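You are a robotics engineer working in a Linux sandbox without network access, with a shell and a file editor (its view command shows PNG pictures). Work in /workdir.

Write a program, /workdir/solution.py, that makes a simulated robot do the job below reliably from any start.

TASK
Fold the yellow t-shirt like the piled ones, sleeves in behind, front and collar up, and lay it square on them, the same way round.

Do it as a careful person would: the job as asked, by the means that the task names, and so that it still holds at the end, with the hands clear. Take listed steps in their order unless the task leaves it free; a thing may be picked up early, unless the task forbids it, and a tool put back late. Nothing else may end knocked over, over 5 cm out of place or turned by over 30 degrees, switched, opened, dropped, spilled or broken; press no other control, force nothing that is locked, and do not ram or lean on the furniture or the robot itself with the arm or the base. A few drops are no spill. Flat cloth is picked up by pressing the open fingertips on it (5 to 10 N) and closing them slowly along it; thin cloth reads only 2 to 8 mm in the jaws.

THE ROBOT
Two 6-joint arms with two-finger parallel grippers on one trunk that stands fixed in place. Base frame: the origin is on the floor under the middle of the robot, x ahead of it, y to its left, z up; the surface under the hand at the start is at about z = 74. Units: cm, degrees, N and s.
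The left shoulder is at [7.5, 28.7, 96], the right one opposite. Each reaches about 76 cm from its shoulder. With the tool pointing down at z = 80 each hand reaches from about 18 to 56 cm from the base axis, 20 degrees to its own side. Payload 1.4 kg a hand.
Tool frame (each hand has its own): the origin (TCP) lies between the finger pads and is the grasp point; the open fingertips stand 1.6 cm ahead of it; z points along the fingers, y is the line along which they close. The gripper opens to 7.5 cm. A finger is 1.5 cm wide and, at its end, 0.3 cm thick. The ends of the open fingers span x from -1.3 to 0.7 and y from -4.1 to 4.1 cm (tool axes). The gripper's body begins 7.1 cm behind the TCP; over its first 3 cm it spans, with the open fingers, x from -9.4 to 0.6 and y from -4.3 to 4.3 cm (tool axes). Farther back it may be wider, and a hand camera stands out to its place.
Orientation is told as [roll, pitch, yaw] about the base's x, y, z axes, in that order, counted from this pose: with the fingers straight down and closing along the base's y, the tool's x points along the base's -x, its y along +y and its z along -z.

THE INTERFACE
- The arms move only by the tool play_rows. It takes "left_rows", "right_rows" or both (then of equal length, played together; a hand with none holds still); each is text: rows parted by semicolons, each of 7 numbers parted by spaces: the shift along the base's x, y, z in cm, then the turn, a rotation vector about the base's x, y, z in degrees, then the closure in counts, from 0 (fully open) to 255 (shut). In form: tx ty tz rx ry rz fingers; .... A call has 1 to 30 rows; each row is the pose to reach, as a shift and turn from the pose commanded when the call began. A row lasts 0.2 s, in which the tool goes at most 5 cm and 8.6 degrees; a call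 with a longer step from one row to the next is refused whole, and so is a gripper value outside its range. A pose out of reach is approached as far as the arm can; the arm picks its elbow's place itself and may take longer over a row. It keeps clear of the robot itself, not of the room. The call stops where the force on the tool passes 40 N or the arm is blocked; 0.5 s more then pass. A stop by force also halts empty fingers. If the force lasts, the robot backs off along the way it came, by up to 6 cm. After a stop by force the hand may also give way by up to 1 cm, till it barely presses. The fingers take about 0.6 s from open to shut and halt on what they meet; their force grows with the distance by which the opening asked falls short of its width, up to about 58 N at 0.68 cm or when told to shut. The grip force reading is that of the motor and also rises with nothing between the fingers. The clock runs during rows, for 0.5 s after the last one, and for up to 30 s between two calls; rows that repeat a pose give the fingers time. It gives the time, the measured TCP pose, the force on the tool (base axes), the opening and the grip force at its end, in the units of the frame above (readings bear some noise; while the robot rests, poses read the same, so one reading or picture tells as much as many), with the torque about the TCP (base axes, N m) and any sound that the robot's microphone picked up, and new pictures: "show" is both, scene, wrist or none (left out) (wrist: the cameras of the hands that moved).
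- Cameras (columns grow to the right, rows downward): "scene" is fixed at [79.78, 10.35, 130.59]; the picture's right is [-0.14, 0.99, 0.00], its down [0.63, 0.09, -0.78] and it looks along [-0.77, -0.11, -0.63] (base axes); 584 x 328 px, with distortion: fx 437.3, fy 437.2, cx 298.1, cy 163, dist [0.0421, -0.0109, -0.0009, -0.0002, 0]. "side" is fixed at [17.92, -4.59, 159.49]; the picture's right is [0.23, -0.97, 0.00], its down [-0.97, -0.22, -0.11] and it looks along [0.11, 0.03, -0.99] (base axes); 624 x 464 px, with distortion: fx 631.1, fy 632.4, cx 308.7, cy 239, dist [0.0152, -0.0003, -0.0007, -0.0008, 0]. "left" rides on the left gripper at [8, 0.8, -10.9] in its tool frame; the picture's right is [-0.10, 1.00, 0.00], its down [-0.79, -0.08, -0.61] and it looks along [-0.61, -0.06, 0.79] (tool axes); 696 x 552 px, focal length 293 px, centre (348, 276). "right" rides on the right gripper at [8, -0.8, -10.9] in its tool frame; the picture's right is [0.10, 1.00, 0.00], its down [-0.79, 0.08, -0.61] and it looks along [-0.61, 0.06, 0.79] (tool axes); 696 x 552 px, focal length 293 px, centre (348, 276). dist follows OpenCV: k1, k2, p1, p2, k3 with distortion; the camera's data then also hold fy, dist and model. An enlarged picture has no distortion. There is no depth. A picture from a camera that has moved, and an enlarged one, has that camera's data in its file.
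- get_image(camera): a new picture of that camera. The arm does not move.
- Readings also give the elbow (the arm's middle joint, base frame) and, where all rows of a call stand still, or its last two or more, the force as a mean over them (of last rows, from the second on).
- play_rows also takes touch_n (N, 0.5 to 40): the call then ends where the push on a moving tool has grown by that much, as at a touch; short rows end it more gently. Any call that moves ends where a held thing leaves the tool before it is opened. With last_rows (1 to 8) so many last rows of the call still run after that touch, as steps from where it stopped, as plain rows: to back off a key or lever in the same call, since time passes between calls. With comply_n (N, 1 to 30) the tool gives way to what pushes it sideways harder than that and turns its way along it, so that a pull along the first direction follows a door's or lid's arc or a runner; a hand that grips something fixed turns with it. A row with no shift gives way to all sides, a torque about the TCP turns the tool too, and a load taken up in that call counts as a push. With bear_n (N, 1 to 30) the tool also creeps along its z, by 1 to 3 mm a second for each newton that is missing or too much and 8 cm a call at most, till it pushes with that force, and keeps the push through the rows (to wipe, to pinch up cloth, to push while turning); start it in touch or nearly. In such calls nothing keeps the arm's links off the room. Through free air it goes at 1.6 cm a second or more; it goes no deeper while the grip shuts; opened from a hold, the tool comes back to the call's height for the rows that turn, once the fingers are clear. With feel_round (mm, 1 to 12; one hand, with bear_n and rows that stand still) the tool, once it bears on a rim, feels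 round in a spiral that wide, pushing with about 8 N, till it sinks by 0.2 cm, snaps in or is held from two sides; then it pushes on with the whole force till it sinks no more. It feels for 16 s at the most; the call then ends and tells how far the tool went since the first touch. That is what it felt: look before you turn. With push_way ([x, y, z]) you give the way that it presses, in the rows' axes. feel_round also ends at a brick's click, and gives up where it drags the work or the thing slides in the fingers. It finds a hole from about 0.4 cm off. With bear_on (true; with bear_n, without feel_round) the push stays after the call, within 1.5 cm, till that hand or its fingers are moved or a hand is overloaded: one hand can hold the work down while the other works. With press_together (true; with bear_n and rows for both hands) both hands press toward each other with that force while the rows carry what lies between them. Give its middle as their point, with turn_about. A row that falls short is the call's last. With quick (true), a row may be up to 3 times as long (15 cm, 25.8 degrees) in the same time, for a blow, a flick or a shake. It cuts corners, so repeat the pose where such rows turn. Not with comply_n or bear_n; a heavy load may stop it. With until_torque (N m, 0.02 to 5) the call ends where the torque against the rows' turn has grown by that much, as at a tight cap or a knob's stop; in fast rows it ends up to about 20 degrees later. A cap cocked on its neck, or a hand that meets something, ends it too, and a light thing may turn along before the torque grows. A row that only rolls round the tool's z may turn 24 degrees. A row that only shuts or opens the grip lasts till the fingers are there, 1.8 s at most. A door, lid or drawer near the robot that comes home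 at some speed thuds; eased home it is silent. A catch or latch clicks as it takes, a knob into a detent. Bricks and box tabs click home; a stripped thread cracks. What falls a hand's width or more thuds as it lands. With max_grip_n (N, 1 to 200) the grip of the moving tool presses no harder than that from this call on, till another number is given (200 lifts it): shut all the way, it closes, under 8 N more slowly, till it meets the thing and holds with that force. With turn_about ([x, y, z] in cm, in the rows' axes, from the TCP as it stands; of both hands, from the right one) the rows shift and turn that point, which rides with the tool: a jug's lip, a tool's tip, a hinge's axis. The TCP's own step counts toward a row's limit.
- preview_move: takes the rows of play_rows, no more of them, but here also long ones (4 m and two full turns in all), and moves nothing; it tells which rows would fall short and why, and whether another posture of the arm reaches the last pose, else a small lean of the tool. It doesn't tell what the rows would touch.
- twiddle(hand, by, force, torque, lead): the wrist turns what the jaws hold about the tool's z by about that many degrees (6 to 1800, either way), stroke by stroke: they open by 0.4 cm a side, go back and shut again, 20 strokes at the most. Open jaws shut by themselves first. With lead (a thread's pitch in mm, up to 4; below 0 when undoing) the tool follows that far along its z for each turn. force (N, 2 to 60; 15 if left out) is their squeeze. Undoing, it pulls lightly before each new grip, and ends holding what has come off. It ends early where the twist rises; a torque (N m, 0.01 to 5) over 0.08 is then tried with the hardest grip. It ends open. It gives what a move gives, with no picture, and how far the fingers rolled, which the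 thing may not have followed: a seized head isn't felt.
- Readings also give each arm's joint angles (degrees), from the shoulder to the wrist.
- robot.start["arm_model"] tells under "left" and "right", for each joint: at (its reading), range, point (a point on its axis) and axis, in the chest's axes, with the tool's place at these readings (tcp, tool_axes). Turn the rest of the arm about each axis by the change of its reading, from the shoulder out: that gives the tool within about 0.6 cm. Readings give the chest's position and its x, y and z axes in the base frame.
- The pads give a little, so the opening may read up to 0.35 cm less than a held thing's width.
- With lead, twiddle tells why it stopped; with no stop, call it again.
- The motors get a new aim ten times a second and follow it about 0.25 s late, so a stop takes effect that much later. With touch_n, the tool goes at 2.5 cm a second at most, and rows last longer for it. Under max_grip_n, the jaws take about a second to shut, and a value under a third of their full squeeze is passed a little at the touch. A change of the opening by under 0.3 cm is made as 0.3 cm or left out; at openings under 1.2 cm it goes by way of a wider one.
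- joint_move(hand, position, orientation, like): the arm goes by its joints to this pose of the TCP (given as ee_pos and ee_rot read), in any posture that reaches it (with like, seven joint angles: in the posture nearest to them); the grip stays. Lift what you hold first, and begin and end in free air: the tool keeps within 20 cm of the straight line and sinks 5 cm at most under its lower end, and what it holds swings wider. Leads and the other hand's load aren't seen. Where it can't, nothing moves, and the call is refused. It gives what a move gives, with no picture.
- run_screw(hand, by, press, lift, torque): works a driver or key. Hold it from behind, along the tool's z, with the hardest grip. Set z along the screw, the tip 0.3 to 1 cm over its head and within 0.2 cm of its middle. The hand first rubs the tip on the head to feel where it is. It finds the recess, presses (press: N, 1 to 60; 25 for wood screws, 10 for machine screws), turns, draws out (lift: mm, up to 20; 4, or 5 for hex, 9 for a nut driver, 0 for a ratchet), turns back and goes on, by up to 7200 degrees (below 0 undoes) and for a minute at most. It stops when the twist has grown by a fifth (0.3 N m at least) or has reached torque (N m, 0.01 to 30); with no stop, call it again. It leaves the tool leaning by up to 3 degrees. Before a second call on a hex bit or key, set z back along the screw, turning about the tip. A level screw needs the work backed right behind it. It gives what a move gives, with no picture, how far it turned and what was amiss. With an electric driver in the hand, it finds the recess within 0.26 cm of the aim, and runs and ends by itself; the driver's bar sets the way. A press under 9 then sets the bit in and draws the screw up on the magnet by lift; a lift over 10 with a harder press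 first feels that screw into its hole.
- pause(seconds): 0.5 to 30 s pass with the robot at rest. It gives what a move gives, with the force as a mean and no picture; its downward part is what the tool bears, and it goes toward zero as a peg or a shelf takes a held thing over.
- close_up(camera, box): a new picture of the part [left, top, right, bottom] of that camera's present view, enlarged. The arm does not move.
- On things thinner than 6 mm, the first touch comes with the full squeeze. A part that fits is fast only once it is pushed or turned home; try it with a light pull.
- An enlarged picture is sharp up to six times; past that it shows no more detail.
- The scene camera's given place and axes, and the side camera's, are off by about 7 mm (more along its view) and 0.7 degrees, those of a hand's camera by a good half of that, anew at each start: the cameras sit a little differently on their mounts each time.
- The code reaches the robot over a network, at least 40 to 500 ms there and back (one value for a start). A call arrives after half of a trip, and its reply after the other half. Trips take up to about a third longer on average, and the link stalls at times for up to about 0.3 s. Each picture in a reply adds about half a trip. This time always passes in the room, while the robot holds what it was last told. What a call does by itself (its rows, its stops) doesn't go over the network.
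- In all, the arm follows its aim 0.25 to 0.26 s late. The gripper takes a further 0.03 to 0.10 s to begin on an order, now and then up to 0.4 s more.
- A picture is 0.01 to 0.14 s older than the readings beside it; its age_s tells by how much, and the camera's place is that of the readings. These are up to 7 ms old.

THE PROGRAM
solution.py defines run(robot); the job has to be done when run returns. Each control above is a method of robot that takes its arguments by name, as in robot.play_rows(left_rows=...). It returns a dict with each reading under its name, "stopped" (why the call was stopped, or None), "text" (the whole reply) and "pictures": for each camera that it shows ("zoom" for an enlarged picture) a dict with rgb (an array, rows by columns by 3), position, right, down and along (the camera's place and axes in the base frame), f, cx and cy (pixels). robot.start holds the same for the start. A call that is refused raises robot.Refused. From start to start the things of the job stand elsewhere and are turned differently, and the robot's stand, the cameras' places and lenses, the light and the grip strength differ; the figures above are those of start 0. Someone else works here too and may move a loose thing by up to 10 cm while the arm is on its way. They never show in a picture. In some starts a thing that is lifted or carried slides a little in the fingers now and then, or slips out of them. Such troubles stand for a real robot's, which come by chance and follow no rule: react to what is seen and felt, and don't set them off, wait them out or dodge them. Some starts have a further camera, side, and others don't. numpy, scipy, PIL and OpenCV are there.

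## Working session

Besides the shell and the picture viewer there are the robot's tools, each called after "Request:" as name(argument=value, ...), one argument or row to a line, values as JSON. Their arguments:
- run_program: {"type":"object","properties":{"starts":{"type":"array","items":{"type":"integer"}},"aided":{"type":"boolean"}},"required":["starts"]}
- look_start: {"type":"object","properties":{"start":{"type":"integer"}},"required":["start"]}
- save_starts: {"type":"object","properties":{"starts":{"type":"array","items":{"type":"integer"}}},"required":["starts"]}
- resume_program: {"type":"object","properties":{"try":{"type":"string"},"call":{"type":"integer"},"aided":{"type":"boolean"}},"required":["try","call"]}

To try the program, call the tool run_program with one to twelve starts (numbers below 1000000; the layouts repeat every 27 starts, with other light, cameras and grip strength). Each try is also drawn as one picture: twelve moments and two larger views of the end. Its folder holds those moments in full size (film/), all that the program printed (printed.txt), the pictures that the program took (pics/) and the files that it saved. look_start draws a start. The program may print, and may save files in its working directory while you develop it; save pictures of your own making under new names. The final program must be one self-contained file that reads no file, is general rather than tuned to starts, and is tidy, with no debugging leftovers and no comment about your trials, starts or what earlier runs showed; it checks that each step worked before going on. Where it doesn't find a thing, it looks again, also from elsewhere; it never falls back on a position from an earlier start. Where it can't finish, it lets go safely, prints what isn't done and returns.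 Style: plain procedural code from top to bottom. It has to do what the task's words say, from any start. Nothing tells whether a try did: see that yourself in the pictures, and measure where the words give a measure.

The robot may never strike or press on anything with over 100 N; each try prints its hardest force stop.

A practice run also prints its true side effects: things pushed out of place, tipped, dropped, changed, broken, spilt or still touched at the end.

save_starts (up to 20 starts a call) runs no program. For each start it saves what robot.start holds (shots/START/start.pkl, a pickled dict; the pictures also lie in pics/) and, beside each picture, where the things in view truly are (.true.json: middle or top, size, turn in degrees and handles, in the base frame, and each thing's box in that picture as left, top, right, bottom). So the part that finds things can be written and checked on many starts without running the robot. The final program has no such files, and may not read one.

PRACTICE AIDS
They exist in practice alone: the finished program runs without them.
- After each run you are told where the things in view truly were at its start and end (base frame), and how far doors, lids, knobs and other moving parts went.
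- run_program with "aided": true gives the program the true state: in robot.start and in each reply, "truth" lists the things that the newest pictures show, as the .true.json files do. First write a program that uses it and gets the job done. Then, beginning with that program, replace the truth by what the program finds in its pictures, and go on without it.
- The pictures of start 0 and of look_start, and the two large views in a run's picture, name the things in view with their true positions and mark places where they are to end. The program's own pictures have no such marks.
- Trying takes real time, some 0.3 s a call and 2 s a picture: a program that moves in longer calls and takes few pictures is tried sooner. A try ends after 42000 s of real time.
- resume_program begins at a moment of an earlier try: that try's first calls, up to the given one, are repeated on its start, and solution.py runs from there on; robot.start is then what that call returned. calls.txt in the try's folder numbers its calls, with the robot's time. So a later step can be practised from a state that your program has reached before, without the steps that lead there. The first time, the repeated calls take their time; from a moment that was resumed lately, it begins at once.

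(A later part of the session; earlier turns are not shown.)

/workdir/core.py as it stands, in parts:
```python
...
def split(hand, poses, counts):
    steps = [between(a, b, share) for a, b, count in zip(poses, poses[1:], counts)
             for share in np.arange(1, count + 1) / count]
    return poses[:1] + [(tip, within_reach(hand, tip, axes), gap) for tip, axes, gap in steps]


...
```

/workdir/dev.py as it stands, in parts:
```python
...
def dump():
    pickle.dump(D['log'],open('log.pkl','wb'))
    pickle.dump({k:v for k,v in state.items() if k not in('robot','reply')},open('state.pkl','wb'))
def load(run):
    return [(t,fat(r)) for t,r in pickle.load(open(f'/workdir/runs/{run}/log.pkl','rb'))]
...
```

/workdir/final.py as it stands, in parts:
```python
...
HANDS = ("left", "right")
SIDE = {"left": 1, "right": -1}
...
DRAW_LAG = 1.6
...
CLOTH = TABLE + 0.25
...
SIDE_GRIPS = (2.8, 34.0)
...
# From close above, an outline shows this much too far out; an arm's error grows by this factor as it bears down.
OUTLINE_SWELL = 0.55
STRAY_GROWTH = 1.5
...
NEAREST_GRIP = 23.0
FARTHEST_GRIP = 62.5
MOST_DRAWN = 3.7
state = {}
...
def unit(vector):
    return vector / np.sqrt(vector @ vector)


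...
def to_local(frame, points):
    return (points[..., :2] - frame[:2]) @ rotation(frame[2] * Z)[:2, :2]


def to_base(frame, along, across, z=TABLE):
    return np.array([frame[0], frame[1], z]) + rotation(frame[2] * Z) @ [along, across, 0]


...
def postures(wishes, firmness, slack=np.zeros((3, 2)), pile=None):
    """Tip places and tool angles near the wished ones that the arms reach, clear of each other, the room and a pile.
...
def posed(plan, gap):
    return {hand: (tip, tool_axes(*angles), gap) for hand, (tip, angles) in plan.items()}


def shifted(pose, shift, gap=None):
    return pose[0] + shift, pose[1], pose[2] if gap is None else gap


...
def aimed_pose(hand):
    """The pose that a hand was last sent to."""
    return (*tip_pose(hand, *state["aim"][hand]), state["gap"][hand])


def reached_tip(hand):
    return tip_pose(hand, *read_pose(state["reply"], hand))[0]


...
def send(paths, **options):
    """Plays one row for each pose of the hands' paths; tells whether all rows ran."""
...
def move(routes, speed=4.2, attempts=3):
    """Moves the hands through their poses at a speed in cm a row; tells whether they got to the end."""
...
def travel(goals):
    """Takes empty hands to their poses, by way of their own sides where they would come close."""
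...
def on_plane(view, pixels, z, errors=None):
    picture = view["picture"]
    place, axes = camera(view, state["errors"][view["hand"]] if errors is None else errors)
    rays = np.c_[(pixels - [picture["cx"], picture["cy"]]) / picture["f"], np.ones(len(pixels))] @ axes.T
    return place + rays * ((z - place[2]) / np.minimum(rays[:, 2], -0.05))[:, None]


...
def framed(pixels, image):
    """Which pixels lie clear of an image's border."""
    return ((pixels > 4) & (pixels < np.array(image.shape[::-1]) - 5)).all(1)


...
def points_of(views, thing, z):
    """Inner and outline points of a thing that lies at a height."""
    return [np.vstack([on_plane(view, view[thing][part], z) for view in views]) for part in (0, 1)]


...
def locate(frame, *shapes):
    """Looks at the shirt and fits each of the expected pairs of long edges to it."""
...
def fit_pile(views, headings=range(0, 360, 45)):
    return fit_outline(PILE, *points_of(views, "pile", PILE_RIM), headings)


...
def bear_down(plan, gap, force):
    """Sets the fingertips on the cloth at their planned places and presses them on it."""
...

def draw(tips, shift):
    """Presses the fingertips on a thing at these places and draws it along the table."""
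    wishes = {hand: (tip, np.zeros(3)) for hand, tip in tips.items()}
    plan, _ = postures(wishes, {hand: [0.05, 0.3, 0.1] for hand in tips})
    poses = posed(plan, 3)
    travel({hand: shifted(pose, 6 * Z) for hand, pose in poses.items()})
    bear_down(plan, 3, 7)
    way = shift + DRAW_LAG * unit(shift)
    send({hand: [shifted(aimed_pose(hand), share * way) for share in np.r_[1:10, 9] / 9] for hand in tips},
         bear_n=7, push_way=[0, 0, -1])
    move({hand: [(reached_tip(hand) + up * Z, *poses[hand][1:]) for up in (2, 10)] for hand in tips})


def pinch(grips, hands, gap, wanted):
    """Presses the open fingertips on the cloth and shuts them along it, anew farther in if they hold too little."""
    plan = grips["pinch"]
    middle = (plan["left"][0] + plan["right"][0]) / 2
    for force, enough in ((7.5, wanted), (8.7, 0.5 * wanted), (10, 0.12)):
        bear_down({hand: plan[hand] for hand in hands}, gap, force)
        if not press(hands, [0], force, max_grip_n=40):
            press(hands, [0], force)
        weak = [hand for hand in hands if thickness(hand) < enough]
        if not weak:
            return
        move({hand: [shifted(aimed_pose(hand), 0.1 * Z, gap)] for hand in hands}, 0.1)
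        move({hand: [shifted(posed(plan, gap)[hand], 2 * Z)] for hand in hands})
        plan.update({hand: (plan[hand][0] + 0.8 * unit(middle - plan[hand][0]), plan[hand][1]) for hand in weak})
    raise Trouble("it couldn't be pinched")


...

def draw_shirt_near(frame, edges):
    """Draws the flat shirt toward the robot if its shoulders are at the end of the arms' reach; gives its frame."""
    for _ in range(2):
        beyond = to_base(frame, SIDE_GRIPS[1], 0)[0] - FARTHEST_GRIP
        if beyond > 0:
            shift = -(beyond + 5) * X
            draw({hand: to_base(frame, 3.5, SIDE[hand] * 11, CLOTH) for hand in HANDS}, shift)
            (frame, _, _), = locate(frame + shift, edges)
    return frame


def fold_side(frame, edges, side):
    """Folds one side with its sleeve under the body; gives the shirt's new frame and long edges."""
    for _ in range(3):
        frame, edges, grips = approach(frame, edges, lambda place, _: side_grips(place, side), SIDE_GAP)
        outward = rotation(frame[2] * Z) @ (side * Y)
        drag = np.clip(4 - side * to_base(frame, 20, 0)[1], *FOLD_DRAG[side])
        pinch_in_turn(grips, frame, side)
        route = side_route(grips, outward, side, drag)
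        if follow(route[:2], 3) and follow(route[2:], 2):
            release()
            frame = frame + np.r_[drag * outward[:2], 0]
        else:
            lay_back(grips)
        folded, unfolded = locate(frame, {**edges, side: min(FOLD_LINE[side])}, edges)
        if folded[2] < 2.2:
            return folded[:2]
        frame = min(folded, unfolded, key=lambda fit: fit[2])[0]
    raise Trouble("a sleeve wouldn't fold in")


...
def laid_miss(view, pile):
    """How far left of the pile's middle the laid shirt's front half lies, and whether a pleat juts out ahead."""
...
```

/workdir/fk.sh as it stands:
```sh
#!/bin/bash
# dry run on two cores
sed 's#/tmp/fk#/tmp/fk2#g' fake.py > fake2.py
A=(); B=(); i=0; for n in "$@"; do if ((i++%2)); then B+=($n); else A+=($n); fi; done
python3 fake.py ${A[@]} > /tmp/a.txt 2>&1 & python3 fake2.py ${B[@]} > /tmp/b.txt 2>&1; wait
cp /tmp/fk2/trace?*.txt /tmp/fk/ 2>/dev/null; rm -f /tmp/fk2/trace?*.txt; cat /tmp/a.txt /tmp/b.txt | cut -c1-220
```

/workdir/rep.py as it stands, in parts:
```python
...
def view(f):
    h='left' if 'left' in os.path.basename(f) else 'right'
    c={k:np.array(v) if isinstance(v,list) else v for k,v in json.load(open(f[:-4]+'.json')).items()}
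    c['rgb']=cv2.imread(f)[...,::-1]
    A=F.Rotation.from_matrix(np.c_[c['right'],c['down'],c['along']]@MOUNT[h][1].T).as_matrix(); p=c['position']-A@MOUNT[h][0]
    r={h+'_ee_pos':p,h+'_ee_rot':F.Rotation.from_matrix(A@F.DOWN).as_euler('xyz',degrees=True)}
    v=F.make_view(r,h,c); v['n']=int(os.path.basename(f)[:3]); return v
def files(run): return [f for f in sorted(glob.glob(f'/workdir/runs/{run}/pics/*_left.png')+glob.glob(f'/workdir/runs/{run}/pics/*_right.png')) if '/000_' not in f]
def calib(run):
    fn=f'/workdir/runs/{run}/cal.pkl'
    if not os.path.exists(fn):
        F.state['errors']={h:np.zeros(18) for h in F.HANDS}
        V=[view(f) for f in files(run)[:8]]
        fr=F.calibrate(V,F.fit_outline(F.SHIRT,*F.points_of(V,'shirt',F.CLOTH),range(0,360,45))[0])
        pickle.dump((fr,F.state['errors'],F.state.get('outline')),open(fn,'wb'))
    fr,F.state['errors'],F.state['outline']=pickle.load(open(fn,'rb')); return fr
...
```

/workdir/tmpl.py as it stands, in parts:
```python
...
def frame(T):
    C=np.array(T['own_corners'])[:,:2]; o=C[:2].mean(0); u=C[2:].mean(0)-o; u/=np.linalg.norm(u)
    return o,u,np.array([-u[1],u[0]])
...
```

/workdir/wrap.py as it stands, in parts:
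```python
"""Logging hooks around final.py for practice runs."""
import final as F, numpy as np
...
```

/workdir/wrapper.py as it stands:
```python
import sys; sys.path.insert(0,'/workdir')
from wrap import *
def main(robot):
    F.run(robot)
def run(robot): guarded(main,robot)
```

```bash
cd /workdir && cat > lm5.py <<'E'
"""Laid views of unaided runs against the final extents."""
import sys,re,sheet
from rep import *
from strips import ortho
np.set_printoptions(precision=1,suppress=True,linewidth=220,formatter={'float':lambda x:f'{x:5.1f}'})
D=[]
for d in sorted(glob.glob('runs/03[678]_start*')):
    run=os.path.basename(d); s=int(run.split('start')[1]); calib(run)
    V=[view(f) for f in files(run)[8:]]
    last=max(v['n'] for v in V if v['hand']=='left'); R=[v for v in V if v['hand']=='right' and v['n']>last+2]
    low=[i for i,v in enumerate(R) if v['position'][2]<85]
    piles=[v for v in R[:low[0]] if v['position'][2]>98.5 and v['axes'][2,2]<-.9][-2:]
    try: pile=F.fit_pile(piles,range(-45,46,45))[0]
    except Exception as e: print(run,e); continue
    D.append(dict(s=s,laid=[R[i] for i in low],end=R[low[-1]+1:low[-1]+3],pile=pile,errors=F.state['errors']))
pickle.dump(D,open('/tmp/laid2.pkl','wb'))
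E
timeout 570 python3 lm5.py; cat > lm6.py <<'E'
import pickle,numpy as np,final as F
np.set_printoptions(precision=1,suppress=True,linewidth=220,formatter={'float':lambda x:f'{x:5.1f}'})
def new(view,pile,a,b):
    inner=F.to_local(pile,F.on_plane(view,view['shirt'][0],79.3))
    band=(inner[:,0]>a)&(inner[:,0]<b)&(abs(inner[:,1])<13)
    right,left=np.percentile(inner[band,1],[.3,99.7])
    cut=not F.framed(view['shirt'][0][band][inner[band,1]>=left-.3],view['light']).all()
    return right,left,cut
R=[]
for d in pickle.load(open('/tmp/laid2.pkl','rb')):
    F.state['errors']=d['errors']; p=d['pile']
    e=F.to_local(p,F.points_of(d['end'],'shirt',79)[1]); lo,hi=np.percentile(e,[1,99],axis=0)
    v=d['laid'][-1]; r,l,c=new(v,p,2,7.5); m=(r+(max(l,r+18) if c else l))/2
    print(d['s'],f"L{d['s']%27:2d}",len(d['laid']),f"old {F.laid_miss(v,p)[0]:5.1f} new {m:5.1f} [{r:5.1f} {l:5.1f}{'*' if c else ' '}] final [{lo[1]:5.1f} {hi[1]:5.1f}] mid {(lo[1]+hi[1])/2:5.1f} along [{lo[0]:5.1f} {hi[0]:5.1f}]")
    R.append((F.laid_miss(v,p)[0],m,(lo[1]+hi[1])/2))
R=np.array(R); print(R.mean(0),R.std(0),(R[:,2]-R[:,0]).std(),(R[:,2]-R[:,1]).std())
E
python3 lm6.py
```

```text
2025 L 0 2 old   0.2 new   0.2 [ -8.9   9.3 ] final [ -9.0   8.9] mid  -0.0 along [ -9.5  10.4]
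2026 L 1 2 old   0.1 new  -0.0 [ -8.7   8.7 ] final [ -9.2   8.8] mid  -0.2 along [ -9.1  10.5]
2027 L 2 3 old  -0.2 new  -0.2 [ -9.5   9.1*] final [-10.2   9.0] mid  -0.6 along [ -8.9  10.5]
2028 L 3 3 old  -0.5 new  -0.6 [-10.6   9.4*] final [-10.5  10.2] mid  -0.1 along [ -9.7  10.3]
2029 L 4 2 old  -0.1 new  -0.2 [ -9.4   9.1 ] final [ -9.7   9.1] mid  -0.3 along [-10.3   9.3]
2030 L 5 2 old   0.6 new   0.5 [ -8.6   9.6 ] final [ -8.8   9.6] mid   0.4 along [-10.4   9.4]
2031 L 6 3 old   0.1 new   0.0 [ -9.3   9.3 ] final [ -9.5   8.8] mid  -0.4 along [ -9.9  10.0]
2032 L 7 2 old   0.7 new   0.7 [ -8.6   9.9*] final [ -9.2  10.6] mid   0.7 along [-10.4   9.6]
2033 L 8 3 old  -0.5 new  -0.4 [ -9.6   8.7 ] final [-10.1   8.8] mid  -0.7 along [ -9.0  10.3]
2034 L 9 2 old   0.6 new   0.5 [ -8.4   9.4 ] final [ -8.7   9.0] mid   0.1 along [-10.3   9.4]
2035 L10 2 old  -0.5 new  -0.7 [ -9.7   8.4 ] final [-10.8   8.3] mid  -1.2 along [ -9.6   9.7]
2036 L11 3 old  -0.0 new  -0.1 [ -9.2   9.1*] final [ -9.9   9.6] mid  -0.2 along [ -9.8  10.2]
2037 L12 2 old  -0.2 new  -0.1 [ -9.4   9.1 ] final [ -9.9   8.7] mid  -0.6 along [ -9.4   9.8]
2038 L13 2 old  -0.3 new  -0.5 [ -9.0   8.1 ] final [ -9.7   7.7] mid  -1.0 along [ -9.1  10.3]
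2039 L14 2 old  -0.4 new  -0.5 [ -8.4   7.4 ] final [ -8.9   7.9] mid  -0.5 along [-10.3  10.0]
2040 L15 3 old  -0.2 new  -0.2 [-10.0   9.7*] final [-10.0  10.0] mid  -0.0 along [ -9.6  10.2]
2041 L16 2 old  -0.5 new  -0.5 [ -9.2   8.3 ] final [ -9.3   8.4] mid  -0.5 along [ -9.7  10.4]
2042 L17 2 old   0.2 new   0.1 [ -9.1   9.3 ] final [ -9.2   8.7] mid  -0.3 along [-10.0   9.1]
2043 L18 3 old  -0.5 new  -0.6 [ -9.9   8.8 ] final [-10.1   9.1] mid  -0.5 along [ -9.5   9.9]
2044 L19 2 old  -0.1 new  -0.2 [ -9.3   9.0 ] final [-10.7   7.9] mid  -1.4 along [ -9.8  10.2]
2045 L20 2 old   0.5 new   0.5 [ -8.5   8.4*] final [ -8.6   9.0] mid   0.2 along [ -9.8   9.5]
2046 L21 2 old   0.6 new   0.6 [ -8.4   9.2*] final [ -9.3   8.3] mid  -0.5 along [-10.1   9.6]
2047 L22 2 old   0.0 new   0.0 [ -9.3   9.3*] final [ -9.6  10.5] mid   0.4 along [-10.0   9.5]
2048 L23 2 old  -0.1 new  -0.1 [ -8.7   8.6 ] final [ -9.3   9.2] mid  -0.0 along [ -9.9   9.6]
2049 L24 3 old  -0.1 new   0.1 [ -9.3   9.4*] final [ -9.3   9.2] mid  -0.0 along [ -9.0  10.2]
2050 L25 2 old  -0.1 new  -0.2 [ -9.2   8.8 ] final [ -9.7   9.3] mid  -0.2 along [-10.0   9.4]
2051 L26 2 old   0.1 new   0.1 [ -9.0   9.2 ] final [ -9.8   8.4] mid  -0.7 along [ -9.3  10.3]
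2053 L 1 2 old  -0.1 new  -0.2 [ -9.3   9.0 ] final [ -9.6   8.9] mid  -0.4 along [ -8.9  10.4]
2055 L 3 2 old  -0.6 new  -0.7 [ -9.7   8.4*] final [ -9.9   8.9] mid  -0.5 along [ -9.3  10.3]
2059 L 7 2 old   0.3 new   0.3 [ -8.8   9.4*] final [ -9.3  10.7] mid   0.7 along [-10.3   9.5]
2062 L10 2 old   0.0 new   0.0 [ -8.9   9.0 ] final [ -9.5   8.5] mid  -0.5 along [-10.2   9.8]
2065 L13 2 old  -0.0 new  -0.1 [ -9.6   9.5 ] final [-10.0   8.9] mid  -0.6 along [ -9.3  10.3]
2067 L15 3 old  -0.3 new  -0.4 [ -9.5   8.7*] final [ -9.6   9.5] mid  -0.0 along [ -9.9  10.3]
2071 L19 2 old  -0.2 new  -0.3 [ -9.4   8.7 ] final [ -9.7   7.7] mid  -1.0 along [ -9.3  10.4]
2073 L21 3 old  -0.5 new  -0.5 [ -9.5   6.6*] final [ -9.8   9.5] mid  -0.2 along [ -9.5  10.7]
2074 L22 2 old   0.2 new   0.0 [ -9.8   9.9 ] final [ -9.8  10.7] mid   0.5 along [ -9.8   9.0]
[ -0.1  -0.1  -0.3] [  0.3   0.4   0.5] 0.41188154338766914 0.4057027600794137
```

```bash
cd /workdir && python3 - <<'E'
s=open('final.py').read()
s=s.replace('FARTHEST_GRIP = 62.5','FARTHEST_GRIP = 57.2').replace('OUTLINE_SWELL = 0.55','OUTLINE_SWELL = 0.65')
old=s[s.index('def draw_shirt_near'):s.index('def fold_side')]
new='''def draw_shirt_near(frame, edges):
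    """Draws the flat shirt toward the robot if its shoulders are at the end of the arms' reach; gives its frame."""
    for _ in range(2):
        shift = (FARTHEST_GRIP - to_base(frame, SIDE_GRIPS[1], 0)[0]) * X
        if shift[0] < -2:
            draw({hand: to_base(frame, 3.5, SIDE[hand] * 11, CLOTH) for hand in HANDS}, shift)
            (frame, _, _), = locate(frame + shift, edges)
    return frame


'''
s=s.replace(old,new)
open('final.py','w').write(s)
E
cp wrapper.py solution.py; ./fk.sh 7 22 4 10 12 23; grep -h "^draw" /tmp/fk/trace{7,22,4,10,12,23}.txt | cut -c1-200; python3 - <<'E'
for l in (7,22,4,3,15,14,13,19): print(l,[n for n in range(1300,1400) if n%27==l])
E
```

```text
7 room 9 time 139 {}
4 room 6 time 138 {}
12 room 7 time 126 {}
22 room 8 time 109 {'draw:room': 0.1}
10 room 8 time 138 {'draw:room': 0.1}
23 room 9 time 97 {}
draw {'left': array([28.47, 10.5 , 74.25]), 'right': array([ 29.52, -11.47,  74.25])} [-2.26 -0.   -0.  ] true [ 40.  -42.8  77.    9. ] [ 40.5 -41.8  75.    7. ]
draw {'left': array([29.71, 13.63, 74.25]), 'right': array([32.73, -8.17, 74.25])} [-4.23 -0.   -0.  ] true [ 36.9 -35.7  77.   15. ] [ 37.3 -34.7  75.   12. ]
draw {'left': array([27.56, 19.49, 74.25]), 'right': array([30.76, -2.27, 74.25])} [-2.14 -0.   -0.  ] true [ 42.8 -34.1  77.   11. ] [ 43.2 -33.1  75.    8. ]
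draw {'left': array([36.21, 11.18, 74.25]), 'right': array([ 36.39, -10.82,  74.25])} [-9.6 -0.  -0. ] true [ 36.1 -40.7  77.    0. ] [ 36.6 -40.2  75.   -3. ]
7 [1303, 1330, 1357, 1384]
22 [1318, 1345, 1372, 1399]
4 [1300, 1327, 1354, 1381]
3 [1326, 1353, 1380]
15 [1311, 1338, 1365, 1392]
14 [1310, 1337, 1364, 1391]
13 [1309, 1336, 1363, 1390]
19 [1315, 1342, 1369, 1396]
```

```bash
cd /workdir && python3 - <<'E'
s=open('final.py').read()
old=s[s.index('def draw(tips'):s.index('def pinch(grips')]
new='''def draw(tips, shift):
    """Presses the fingertips on a thing at these places and draws it along the table."""
    way = shift + DRAW_LAG * unit(shift)
    nearest = {hand: (tip + min(way[0], 0) * X, np.zeros(3)) for hand, tip in tips.items()}
    plan, _ = postures(nearest, {hand: [0.05, 0.3, 0.1] for hand in tips})
    plan = {hand: (tip, plan[hand][1]) for hand, tip in tips.items()}
    poses = posed(plan, 3)
    travel({hand: shifted(pose, 6 * Z) for hand, pose in poses.items()})
    bear_down(plan, 3, 7)
    send({hand: [shifted(aimed_pose(hand), share * way) for share in np.r_[1:10, 9] / 9] for hand in tips},
         bear_n=7, push_way=[0, 0, -1])
    move({hand: [(reached_tip(hand) + up * Z, *poses[hand][1:]) for up in (2, 10)] for hand in tips})


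'''
s=s.replace(old,new)
open('final.py','w').write(s)
E
./fk.sh 7 22 4 10 13 16; grep -h -A2 "\[draw\] play_rows n=10" /tmp/fk/trace{7,22,4,10,13}.txt | cut -c1-100
```

```text
7 room 9 time 139 {}
4 room 6 time 138 {}
13 room 7 time 111 {}
22 room 8 time 109 {}
10 room 8 time 138 {}
16 room 7 time 110 {}
#19 [draw] play_rows n=10 t=13.700000000000001 real=1
    l tip=[24.61 10.5  74.65] rot=[-0.  10.4  0. ] F=[-0.7, 1.2, -0.5] gap=3.0 g=0.1
    r tip=[ 25.66 -11.47  74.65] rot=[ 0.   8.5 -0. ] F=[-0.8, 0.5, 0.0] gap=3.0 g=0.1
--
#19 [draw] play_rows n=10 t=13.9 real=1
    l tip=[23.88 13.63 74.65] rot=[-0.  11.1  0.1] F=[-0.6, -0.4, -0.4] gap=3.0 g=0.1
    r tip=[26.9  -8.17 74.65] rot=[ 0.  6. -0.] F=[0.3, 0.3, -0.1] gap=3.0 g=0.0
--
#138 [draw] play_rows n=10 t=14.100000000000001 real=1
    l tip=[23.82 19.49 74.65] rot=[-0. 11.  0.] F=[-1.1, 0.4, -0.8] gap=3.0 g=0.0
    r tip=[27.03 -2.27 74.65] rot=[ 0.   5.7 -0. ] F=[-0.4, -0.3, 1.0] gap=3.0 g=0.0
--
#116 [draw] play_rows n=10 t=14.100000000000001 real=2
    l tip=[25.01 11.18 74.65] rot=[-0.   9.6  0. ] F=[0.3, 0.7, -0.5] gap=3.0 g=0.1
    r tip=[ 25.19 -10.82  74.65] rot=[ 0.   9.3 -0. ] F=[0.5, -0.1, -1.3] gap=3.0 g=0.1
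--
#307 [draw] play_rows n=10 t=72.7 real=4
    r tip=[ 33.51 -32.8   78.9 ] rot=[-0.  0. -0.] F=[-0.1, -0.2, 0.4] gap=3.0 g=0.0
#308 [draw] play_rows n=5 t=74.2 real=4
```

Request:
run_program(
  starts=[1303,1330,1357,1318,1345,1372,1300,1326,1311,1310,1309,1306],
  aided=true,
)

```text
start 1303: the program ran to its end; ended at 231 s after 127 calls; force stops 0; side effects: none; picture: runs/039_start1303/film.png
truly, at the start (base frame, cm): yellow t-shirt middle [46.0, 0.3, 74.2], its own corners (two of the hem, then the upper outer ends) [[24.8, 14.4, 74.2], [26.2, -15.7, 74.2], [57.1, -22.2, 74.3], [55.0, 23.8, 74.3]], the middle of its top edge [64.0, 1.2, 74.2], 100% lying open; folded blue t-shirt middle [40.0, -42.8, 77.0], turned -81.0 degrees; folded red t-shirt middle [40.5, -41.8, 75.0], turned -83.0 degrees; washing basket middle [56.8, 39.8, 77.5], turned -90.0 degrees
truly, at the end (base frame, cm): yellow t-shirt middle [39.4, -42.5, 79.7], its own corners (two of the hem, then the upper outer ends) [[44.6, -40.1, 79.4], [48.0, -43.6, 78.9], [43.6, -38.6, 79.9], [45.6, -44.9, 80.5]], the middle of its top edge [49.3, -42.0, 78.2], 27% lying open; folded blue t-shirt middle [40.2, -43.1, 77.0], turned -83.0 degrees; folded red t-shirt middle [40.8, -42.5, 75.0], turned -86.0 degrees; washing basket middle [56.8, 39.8, 77.5], turned -90.0 degrees
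The folded t-shirt measures 19.3 by 18.5 cm; its edges are up to 1.2 cm off the pile's.

start 1330: the program ran to its end; ended at 253 s after 126 calls; force stops 0; side effects: none; picture: runs/039_start1330/film.png
truly, at the start (base frame, cm): yellow t-shirt middle [46.0, 0.3, 74.2], its own corners (two of the hem, then the upper outer ends) [[24.8, 14.4, 74.2], [26.2, -15.7, 74.2], [57.1, -22.2, 74.3], [55.0, 23.8, 74.3]], the middle of its top edge [64.0, 1.2, 74.2], 100% lying open; folded blue t-shirt middle [40.0, -42.8, 77.0], turned -81.0 degrees; folded red t-shirt middle [40.5, -41.8, 75.0], turned -83.0 degrees; washing basket middle [56.8, 39.8, 77.5], turned -90.0 degrees
truly, at the end (base frame, cm): yellow t-shirt middle [38.7, -42.1, 79.5], its own corners (two of the hem, then the upper outer ends) [[44.1, -39.4, 78.5], [45.7, -43.5, 80.1], [43.1, -38.7, 79.7], [43.9, -46.3, 80.1]], the middle of its top edge [48.8, -41.5, 78.2], 27% lying open; folded blue t-shirt middle [39.7, -42.6, 77.0], turned -85.0 degrees; folded red t-shirt middle [40.2, -42.2, 75.0], turned -87.0 degrees; washing basket middle [56.8, 39.8, 77.5], turned -90.0 degrees
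The folded t-shirt measures 19.9 by 18.4 cm; its edges are up to 1.0 cm off the pile's.

start 1357: the program ran to its end; ended at 275 s after 134 calls; force stops 0; side effects: none; picture: runs/039_start1357/film.png
truly, at the start (base frame, cm): yellow t-shirt middle [46.0, 0.3, 74.2], its own corners (two of the hem, then the upper outer ends) [[24.8, 14.4, 74.2], [26.2, -15.7, 74.2], [57.1, -22.2, 74.3], [55.0, 23.8, 74.3]], the middle of its top edge [64.0, 1.2, 74.2], 100% lying open; folded blue t-shirt middle [40.0, -42.8, 77.0], turned -81.0 degrees; folded red t-shirt middle [40.5, -41.8, 75.0], turned -83.0 degrees
truly, at the end (base frame, cm): yellow t-shirt middle [39.4, -43.2, 79.5], its own corners (two of the hem, then the upper outer ends) [[44.0, -38.2, 78.7], [48.4, -45.6, 78.5], [43.9, -44.4, 78.5], [46.4, -45.1, 80.0]], the middle of its top edge [49.9, -41.6, 78.1], 28% lying open; folded blue t-shirt middle [40.1, -43.3, 77.0], turned -83.0 degrees; folded red t-shirt middle [40.7, -42.4, 75.0], turned -85.0 degrees; washing basket middle [56.8, 39.8, 77.5], turned -90.0 degrees
The folded t-shirt measures 19.8 by 18.4 cm; its edges are up to 1.1 cm off the pile's.

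start 1318: the program ran to its end; ended at 205 s after 106 calls; force stops 0; side effects: none; picture: runs/039_start1318/film.png
truly, at the start (base frame, cm): yellow t-shirt middle [48.1, 5.1, 74.2], its own corners (two of the hem, then the upper outer ends) [[25.7, 17.2, 74.2], [29.8, -12.7, 74.2], [61.2, -16.3, 74.3], [54.9, 29.2, 74.3]], the middle of its top edge [65.9, 7.5, 74.2], 100% lying open; folded blue t-shirt middle [36.9, -35.7, 77.0], turned -75.0 degrees; folded red t-shirt middle [37.3, -34.7, 75.0], turned -78.0 degrees
truly, at the end (base frame, cm): yellow t-shirt middle [35.6, -35.4, 79.6], its own corners (two of the hem, then the upper outer ends) [[41.7, -34.1, 78.9], [43.1, -35.0, 78.5], [39.4, -33.5, 79.1], [41.4, -38.4, 80.7]], the middle of its top edge [45.2, -32.2, 78.6], 26% lying open; folded blue t-shirt middle [36.9, -35.7, 77.0], turned -75.0 degrees; folded red t-shirt middle [37.3, -34.7, 75.0], turned -78.0 degrees; washing basket middle [56.8, 44.8, 77.5], turned -90.0 degrees
The folded t-shirt measures 19.3 by 17.2 cm; its edges are up to 1.1 cm off the pile's.

start 1345: the program ran to its end; ended at 227 s after 104 calls; force stops 0; side effects: none; picture: runs/039_start1345/film.png
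truly, at the start (base frame, cm): yellow t-shirt middle [48.1, 5.1, 74.2], its own corners (two of the hem, then the upper outer ends) [[25.7, 17.2, 74.2], [29.8, -12.7, 74.2], [61.2, -16.3, 74.3], [54.9, 29.2, 74.3]], the middle of its top edge [65.9, 7.5, 74.2], 100% lying open; folded blue t-shirt middle [36.9, -35.7, 77.0], turned -75.0 degrees; folded red t-shirt middle [37.3, -34.7, 75.0], turned -78.0 degrees
truly, at the end (base frame, cm): yellow t-shirt middle [36.0, -35.6, 79.7], its own corners (two of the hem, then the upper outer ends) [[42.5, -33.9, 78.9], [43.6, -36.4, 79.0], [40.9, -34.0, 79.7], [41.9, -38.9, 81.1]], the middle of its top edge [45.6, -33.3, 78.2], 26% lying open; folded blue t-shirt middle [36.9, -35.7, 77.0], turned -75.0 degrees; folded red t-shirt middle [37.3, -34.7, 75.0], turned -78.0 degrees; washing basket middle [56.8, 44.8, 77.5], turned -90.0 degrees
The folded t-shirt measures 19.5 by 16.6 cm; its edges are up to 0.7 cm off the pile's.

start 1372: the program ran to its end; ended at 202 s after 111 calls; force stops 0; side effects: none; picture: runs/039_start1372/film.png
truly, at the start (base frame, cm): yellow t-shirt middle [48.1, 5.1, 74.2], its own corners (two of the hem, then the upper outer ends) [[25.7, 17.2, 74.2], [29.8, -12.7, 74.2], [61.2, -16.3, 74.3], [54.9, 29.2, 74.3]], the middle of its top edge [65.9, 7.5, 74.2], 100% lying open; folded blue t-shirt middle [36.9, -35.7, 77.0], turned -75.0 degrees; folded red t-shirt middle [37.3, -34.7, 75.0], turned -78.0 degrees
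truly, at the end (base frame, cm): yellow t-shirt middle [36.3, -35.2, 79.6], its own corners (two of the hem, then the upper outer ends) [[43.3, -28.2, 78.8], [44.4, -38.2, 79.7], [40.7, -31.1, 78.8], [43.1, -35.9, 80.0]], the middle of its top edge [44.9, -33.2, 78.2], 27% lying open; folded blue t-shirt middle [36.9, -35.7, 77.0], turned -76.0 degrees; folded red t-shirt middle [37.3, -34.7, 75.0], turned -78.0 degrees; washing basket middle [56.8, 44.8, 77.5], turned -90.0 degrees
The folded t-shirt measures 19.0 by 19.3 cm; its edges are up to 1.6 cm off the pile's.

start 1300: the program ran to its end; ended at 213 s after 126 calls; force stops 0; side effects: none; picture: runs/039_start1300/film.png
truly, at the start (base frame, cm): yellow t-shirt middle [46.0, 11.1, 74.2], its own corners (two of the hem, then the upper outer ends) [[23.5, 23.0, 74.2], [27.9, -6.8, 74.2], [59.3, -10.2, 74.3], [52.6, 35.3, 74.3]], the middle of its top edge [63.8, 13.7, 74.2], 100% lying open; folded blue t-shirt middle [42.8, -34.1, 77.0], turned -79.0 degrees; folded red t-shirt middle [43.2, -33.1, 75.0], turned -82.0 degrees; washing basket middle [56.8, 49.8, 77.5], turned -90.0 degrees
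truly, at the end (base frame, cm): yellow t-shirt middle [40.8, -34.3, 79.7], its own corners (two of the hem, then the upper outer ends) [[45.7, -30.9, 79.0], [47.2, -36.6, 78.6], [43.9, -30.3, 79.3], [47.6, -36.7, 79.6]], the middle of its top edge [51.3, -32.9, 78.2], 29% lying open; folded blue t-shirt middle [42.4, -34.5, 77.0], turned -83.0 degrees; folded red t-shirt middle [43.2, -33.5, 75.0], turned -84.0 degrees; washing basket middle [56.8, 49.8, 77.5], turned -90.0 degrees
The folded t-shirt measures 20.2 by 18.6 cm; its edges are up to 1.4 cm off the pile's.

start 1326: the program ran to its end; ended at 275 s after 122 calls; force stops 0; side effects: none; picture: runs/039_start1326/film.png
truly, at the start (base frame, cm): yellow t-shirt middle [38.9, 0.1, 74.2], its own corners (two of the hem, then the upper outer ends) [[17.7, 14.1, 74.2], [19.2, -15.9, 74.2], [50.1, -22.3, 74.3], [47.8, 23.6, 74.3]], the middle of its top edge [56.9, 1.0, 74.2], 100% lying open; folded blue t-shirt middle [38.0, -43.0, 77.0], turned -62.0 degrees; folded red t-shirt middle [38.1, -42.2, 75.0], turned -65.0 degrees; washing basket middle [51.8, 39.8, 77.5], turned -90.0 degrees
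truly, at the end (base frame, cm): yellow t-shirt middle [38.5, -42.3, 79.2], its own corners (two of the hem, then the upper outer ends) [[41.6, -36.4, 78.5], [45.0, -43.9, 78.5], [45.4, -38.0, 78.2], [46.5, -41.9, 79.0]], the middle of its top edge [48.3, -39.5, 77.2], 29% lying open; folded blue t-shirt middle [37.8, -43.3, 77.0], turned -66.0 degrees; folded red t-shirt middle [38.2, -42.3, 75.0], turned -68.0 degrees; washing basket middle [51.8, 39.8, 77.5], turned -90.0 degrees
The folded t-shirt measures 19.6 by 19.7 cm; its edges are up to 1.6 cm off the pile's.

start 1311: the program ran to its end; ended at 221 s after 116 calls; force stops 0; side effects: none; picture: runs/039_start1311/film.png
truly, at the start (base frame, cm): yellow t-shirt middle [41.5, -5.9, 74.2], its own corners (two of the hem, then the upper outer ends) [[20.9, 9.1, 74.2], [21.0, -21.0, 74.2], [51.6, -28.9, 74.3], [51.5, 17.1, 74.3]], the middle of its top edge [59.5, -5.8, 74.2], 100% lying open; folded blue t-shirt middle [42.1, -49.3, 77.0], turned -68.0 degrees; folded red t-shirt middle [42.3, -48.3, 75.0], turned -71.0 degrees; washing basket middle [51.8, 34.8, 77.5], turned -90.0 degrees
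truly, at the end (base frame, cm): yellow t-shirt middle [41.6, -49.3, 79.7], its own corners (two of the hem, then the upper outer ends) [[45.5, -46.0, 78.8], [49.0, -50.8, 78.4], [45.3, -44.2, 79.0], [46.8, -51.2, 81.0]], the middle of its top edge [51.5, -45.6, 78.0], 28% lying open; folded blue t-shirt middle [41.9, -49.2, 77.0], turned -71.0 degrees; folded red t-shirt middle [42.5, -48.7, 75.0], turned -74.0 degrees; washing basket middle [51.8, 34.8, 77.5], turned -90.0 degrees
The folded t-shirt measures 19.8 by 18.4 cm; its edges are up to 1.4 cm off the pile's.

start 1310: the program ran to its end; ended at 207 s after 117 calls; force stops 0; side effects: none; picture: runs/039_start1310/film.png
truly, at the start (base frame, cm): yellow t-shirt middle [40.9, 3.6, 74.2], its own corners (two of the hem, then the upper outer ends) [[17.3, 13.1, 74.2], [24.8, -16.0, 74.2], [56.4, -16.1, 74.3], [44.9, 28.4, 74.3]], the middle of its top edge [58.3, 8.1, 74.2], 100% lying open; folded blue t-shirt middle [36.4, -40.0, 77.0], turned -117.0 degrees; folded red t-shirt middle [36.7, -39.8, 75.0], turned -120.0 degrees; washing basket middle [46.8, 44.8, 77.5], turned -90.0 degrees
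truly, at the end (base frame, cm): yellow t-shirt middle [35.9, -39.5, 79.7], its own corners (two of the hem, then the upper outer ends) [[44.7, -39.7, 78.6], [42.7, -47.6, 79.0], [38.7, -40.9, 79.2], [39.3, -45.3, 80.7]], the middle of its top edge [44.2, -44.1, 78.3], 27% lying open; folded blue t-shirt middle [37.0, -40.1, 77.0], turned -118.0 degrees; folded red t-shirt middle [37.0, -40.2, 75.0], turned -121.0 degrees; washing basket middle [46.8, 44.8, 77.5], turned -90.0 degrees
The folded t-shirt measures 20.3 by 18.7 cm; its edges are up to 1.1 cm off the pile's.

start 1309: the program ran to its end; ended at 181 s after 107 calls; force stops 0; side effects: none; picture: runs/039_start1309/film.png
truly, at the start (base frame, cm): yellow t-shirt middle [41.1, 5.0, 74.2], its own corners (two of the hem, then the upper outer ends) [[20.5, 20.0, 74.2], [20.7, -10.2, 74.2], [51.3, -18.0, 74.3], [51.0, 28.1, 74.3]], the middle of its top edge [59.1, 5.1, 74.2], 100% lying open; folded blue t-shirt middle [25.2, -32.8, 77.0], turned -84.0 degrees; folded red t-shirt middle [25.8, -32.0, 75.0], turned -87.0 degrees; washing basket middle [46.8, 49.8, 77.5], turned -90.0 degrees
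truly, at the end (base frame, cm): yellow t-shirt middle [29.0, -33.0, 79.7], its own corners (two of the hem, then the upper outer ends) [[33.0, -33.7, 78.5], [34.8, -34.3, 78.4], [33.7, -30.1, 78.2], [35.7, -36.4, 79.8]], the middle of its top edge [39.4, -32.8, 77.4], 26% lying open; folded blue t-shirt middle [28.8, -32.9, 77.0], turned -84.0 degrees; folded red t-shirt middle [29.3, -32.1, 75.0], turned -87.0 degrees; washing basket middle [46.8, 49.8, 77.5], turned -90.0 degrees
The folded t-shirt measures 19.6 by 17.5 cm; its edges are up to 1.5 cm off the pile's.

start 1306: the program ran to its end; ended at 262 s after 134 calls; force stops 0; side effects: none; picture: runs/039_start1306/film.png
truly, at the start (base frame, cm): yellow t-shirt middle [53.3, 0.3, 74.2], its own corners (two of the hem, then the upper outer ends) [[32.7, 15.2, 74.2], [32.9, -14.9, 74.2], [63.5, -22.6, 74.3], [63.2, 23.4, 74.3]], the middle of its top edge [71.3, 0.4, 74.2], 100% lying open; folded blue t-shirt middle [36.1, -40.7, 77.0], turned -90.0 degrees; folded red t-shirt middle [36.6, -40.2, 75.0], turned -93.0 degrees
truly, at the end (base frame, cm): yellow t-shirt middle [36.0, -40.7, 79.6], its own corners (two of the hem, then the upper outer ends) [[43.0, -42.1, 79.0], [42.8, -44.1, 79.0], [40.1, -36.9, 79.2], [40.8, -44.6, 80.5]], the middle of its top edge [44.5, -40.9, 78.3], 26% lying open; folded blue t-shirt middle [36.4, -40.7, 77.0], turned -92.0 degrees; folded red t-shirt middle [36.9, -40.5, 75.0], turned -95.0 degrees; washing basket middle [56.8, 44.8, 77.5], turned -90.0 degrees
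The folded t-shirt measures 19.3 by 18.0 cm; its edges are up to 1.0 cm off the pile's.
```

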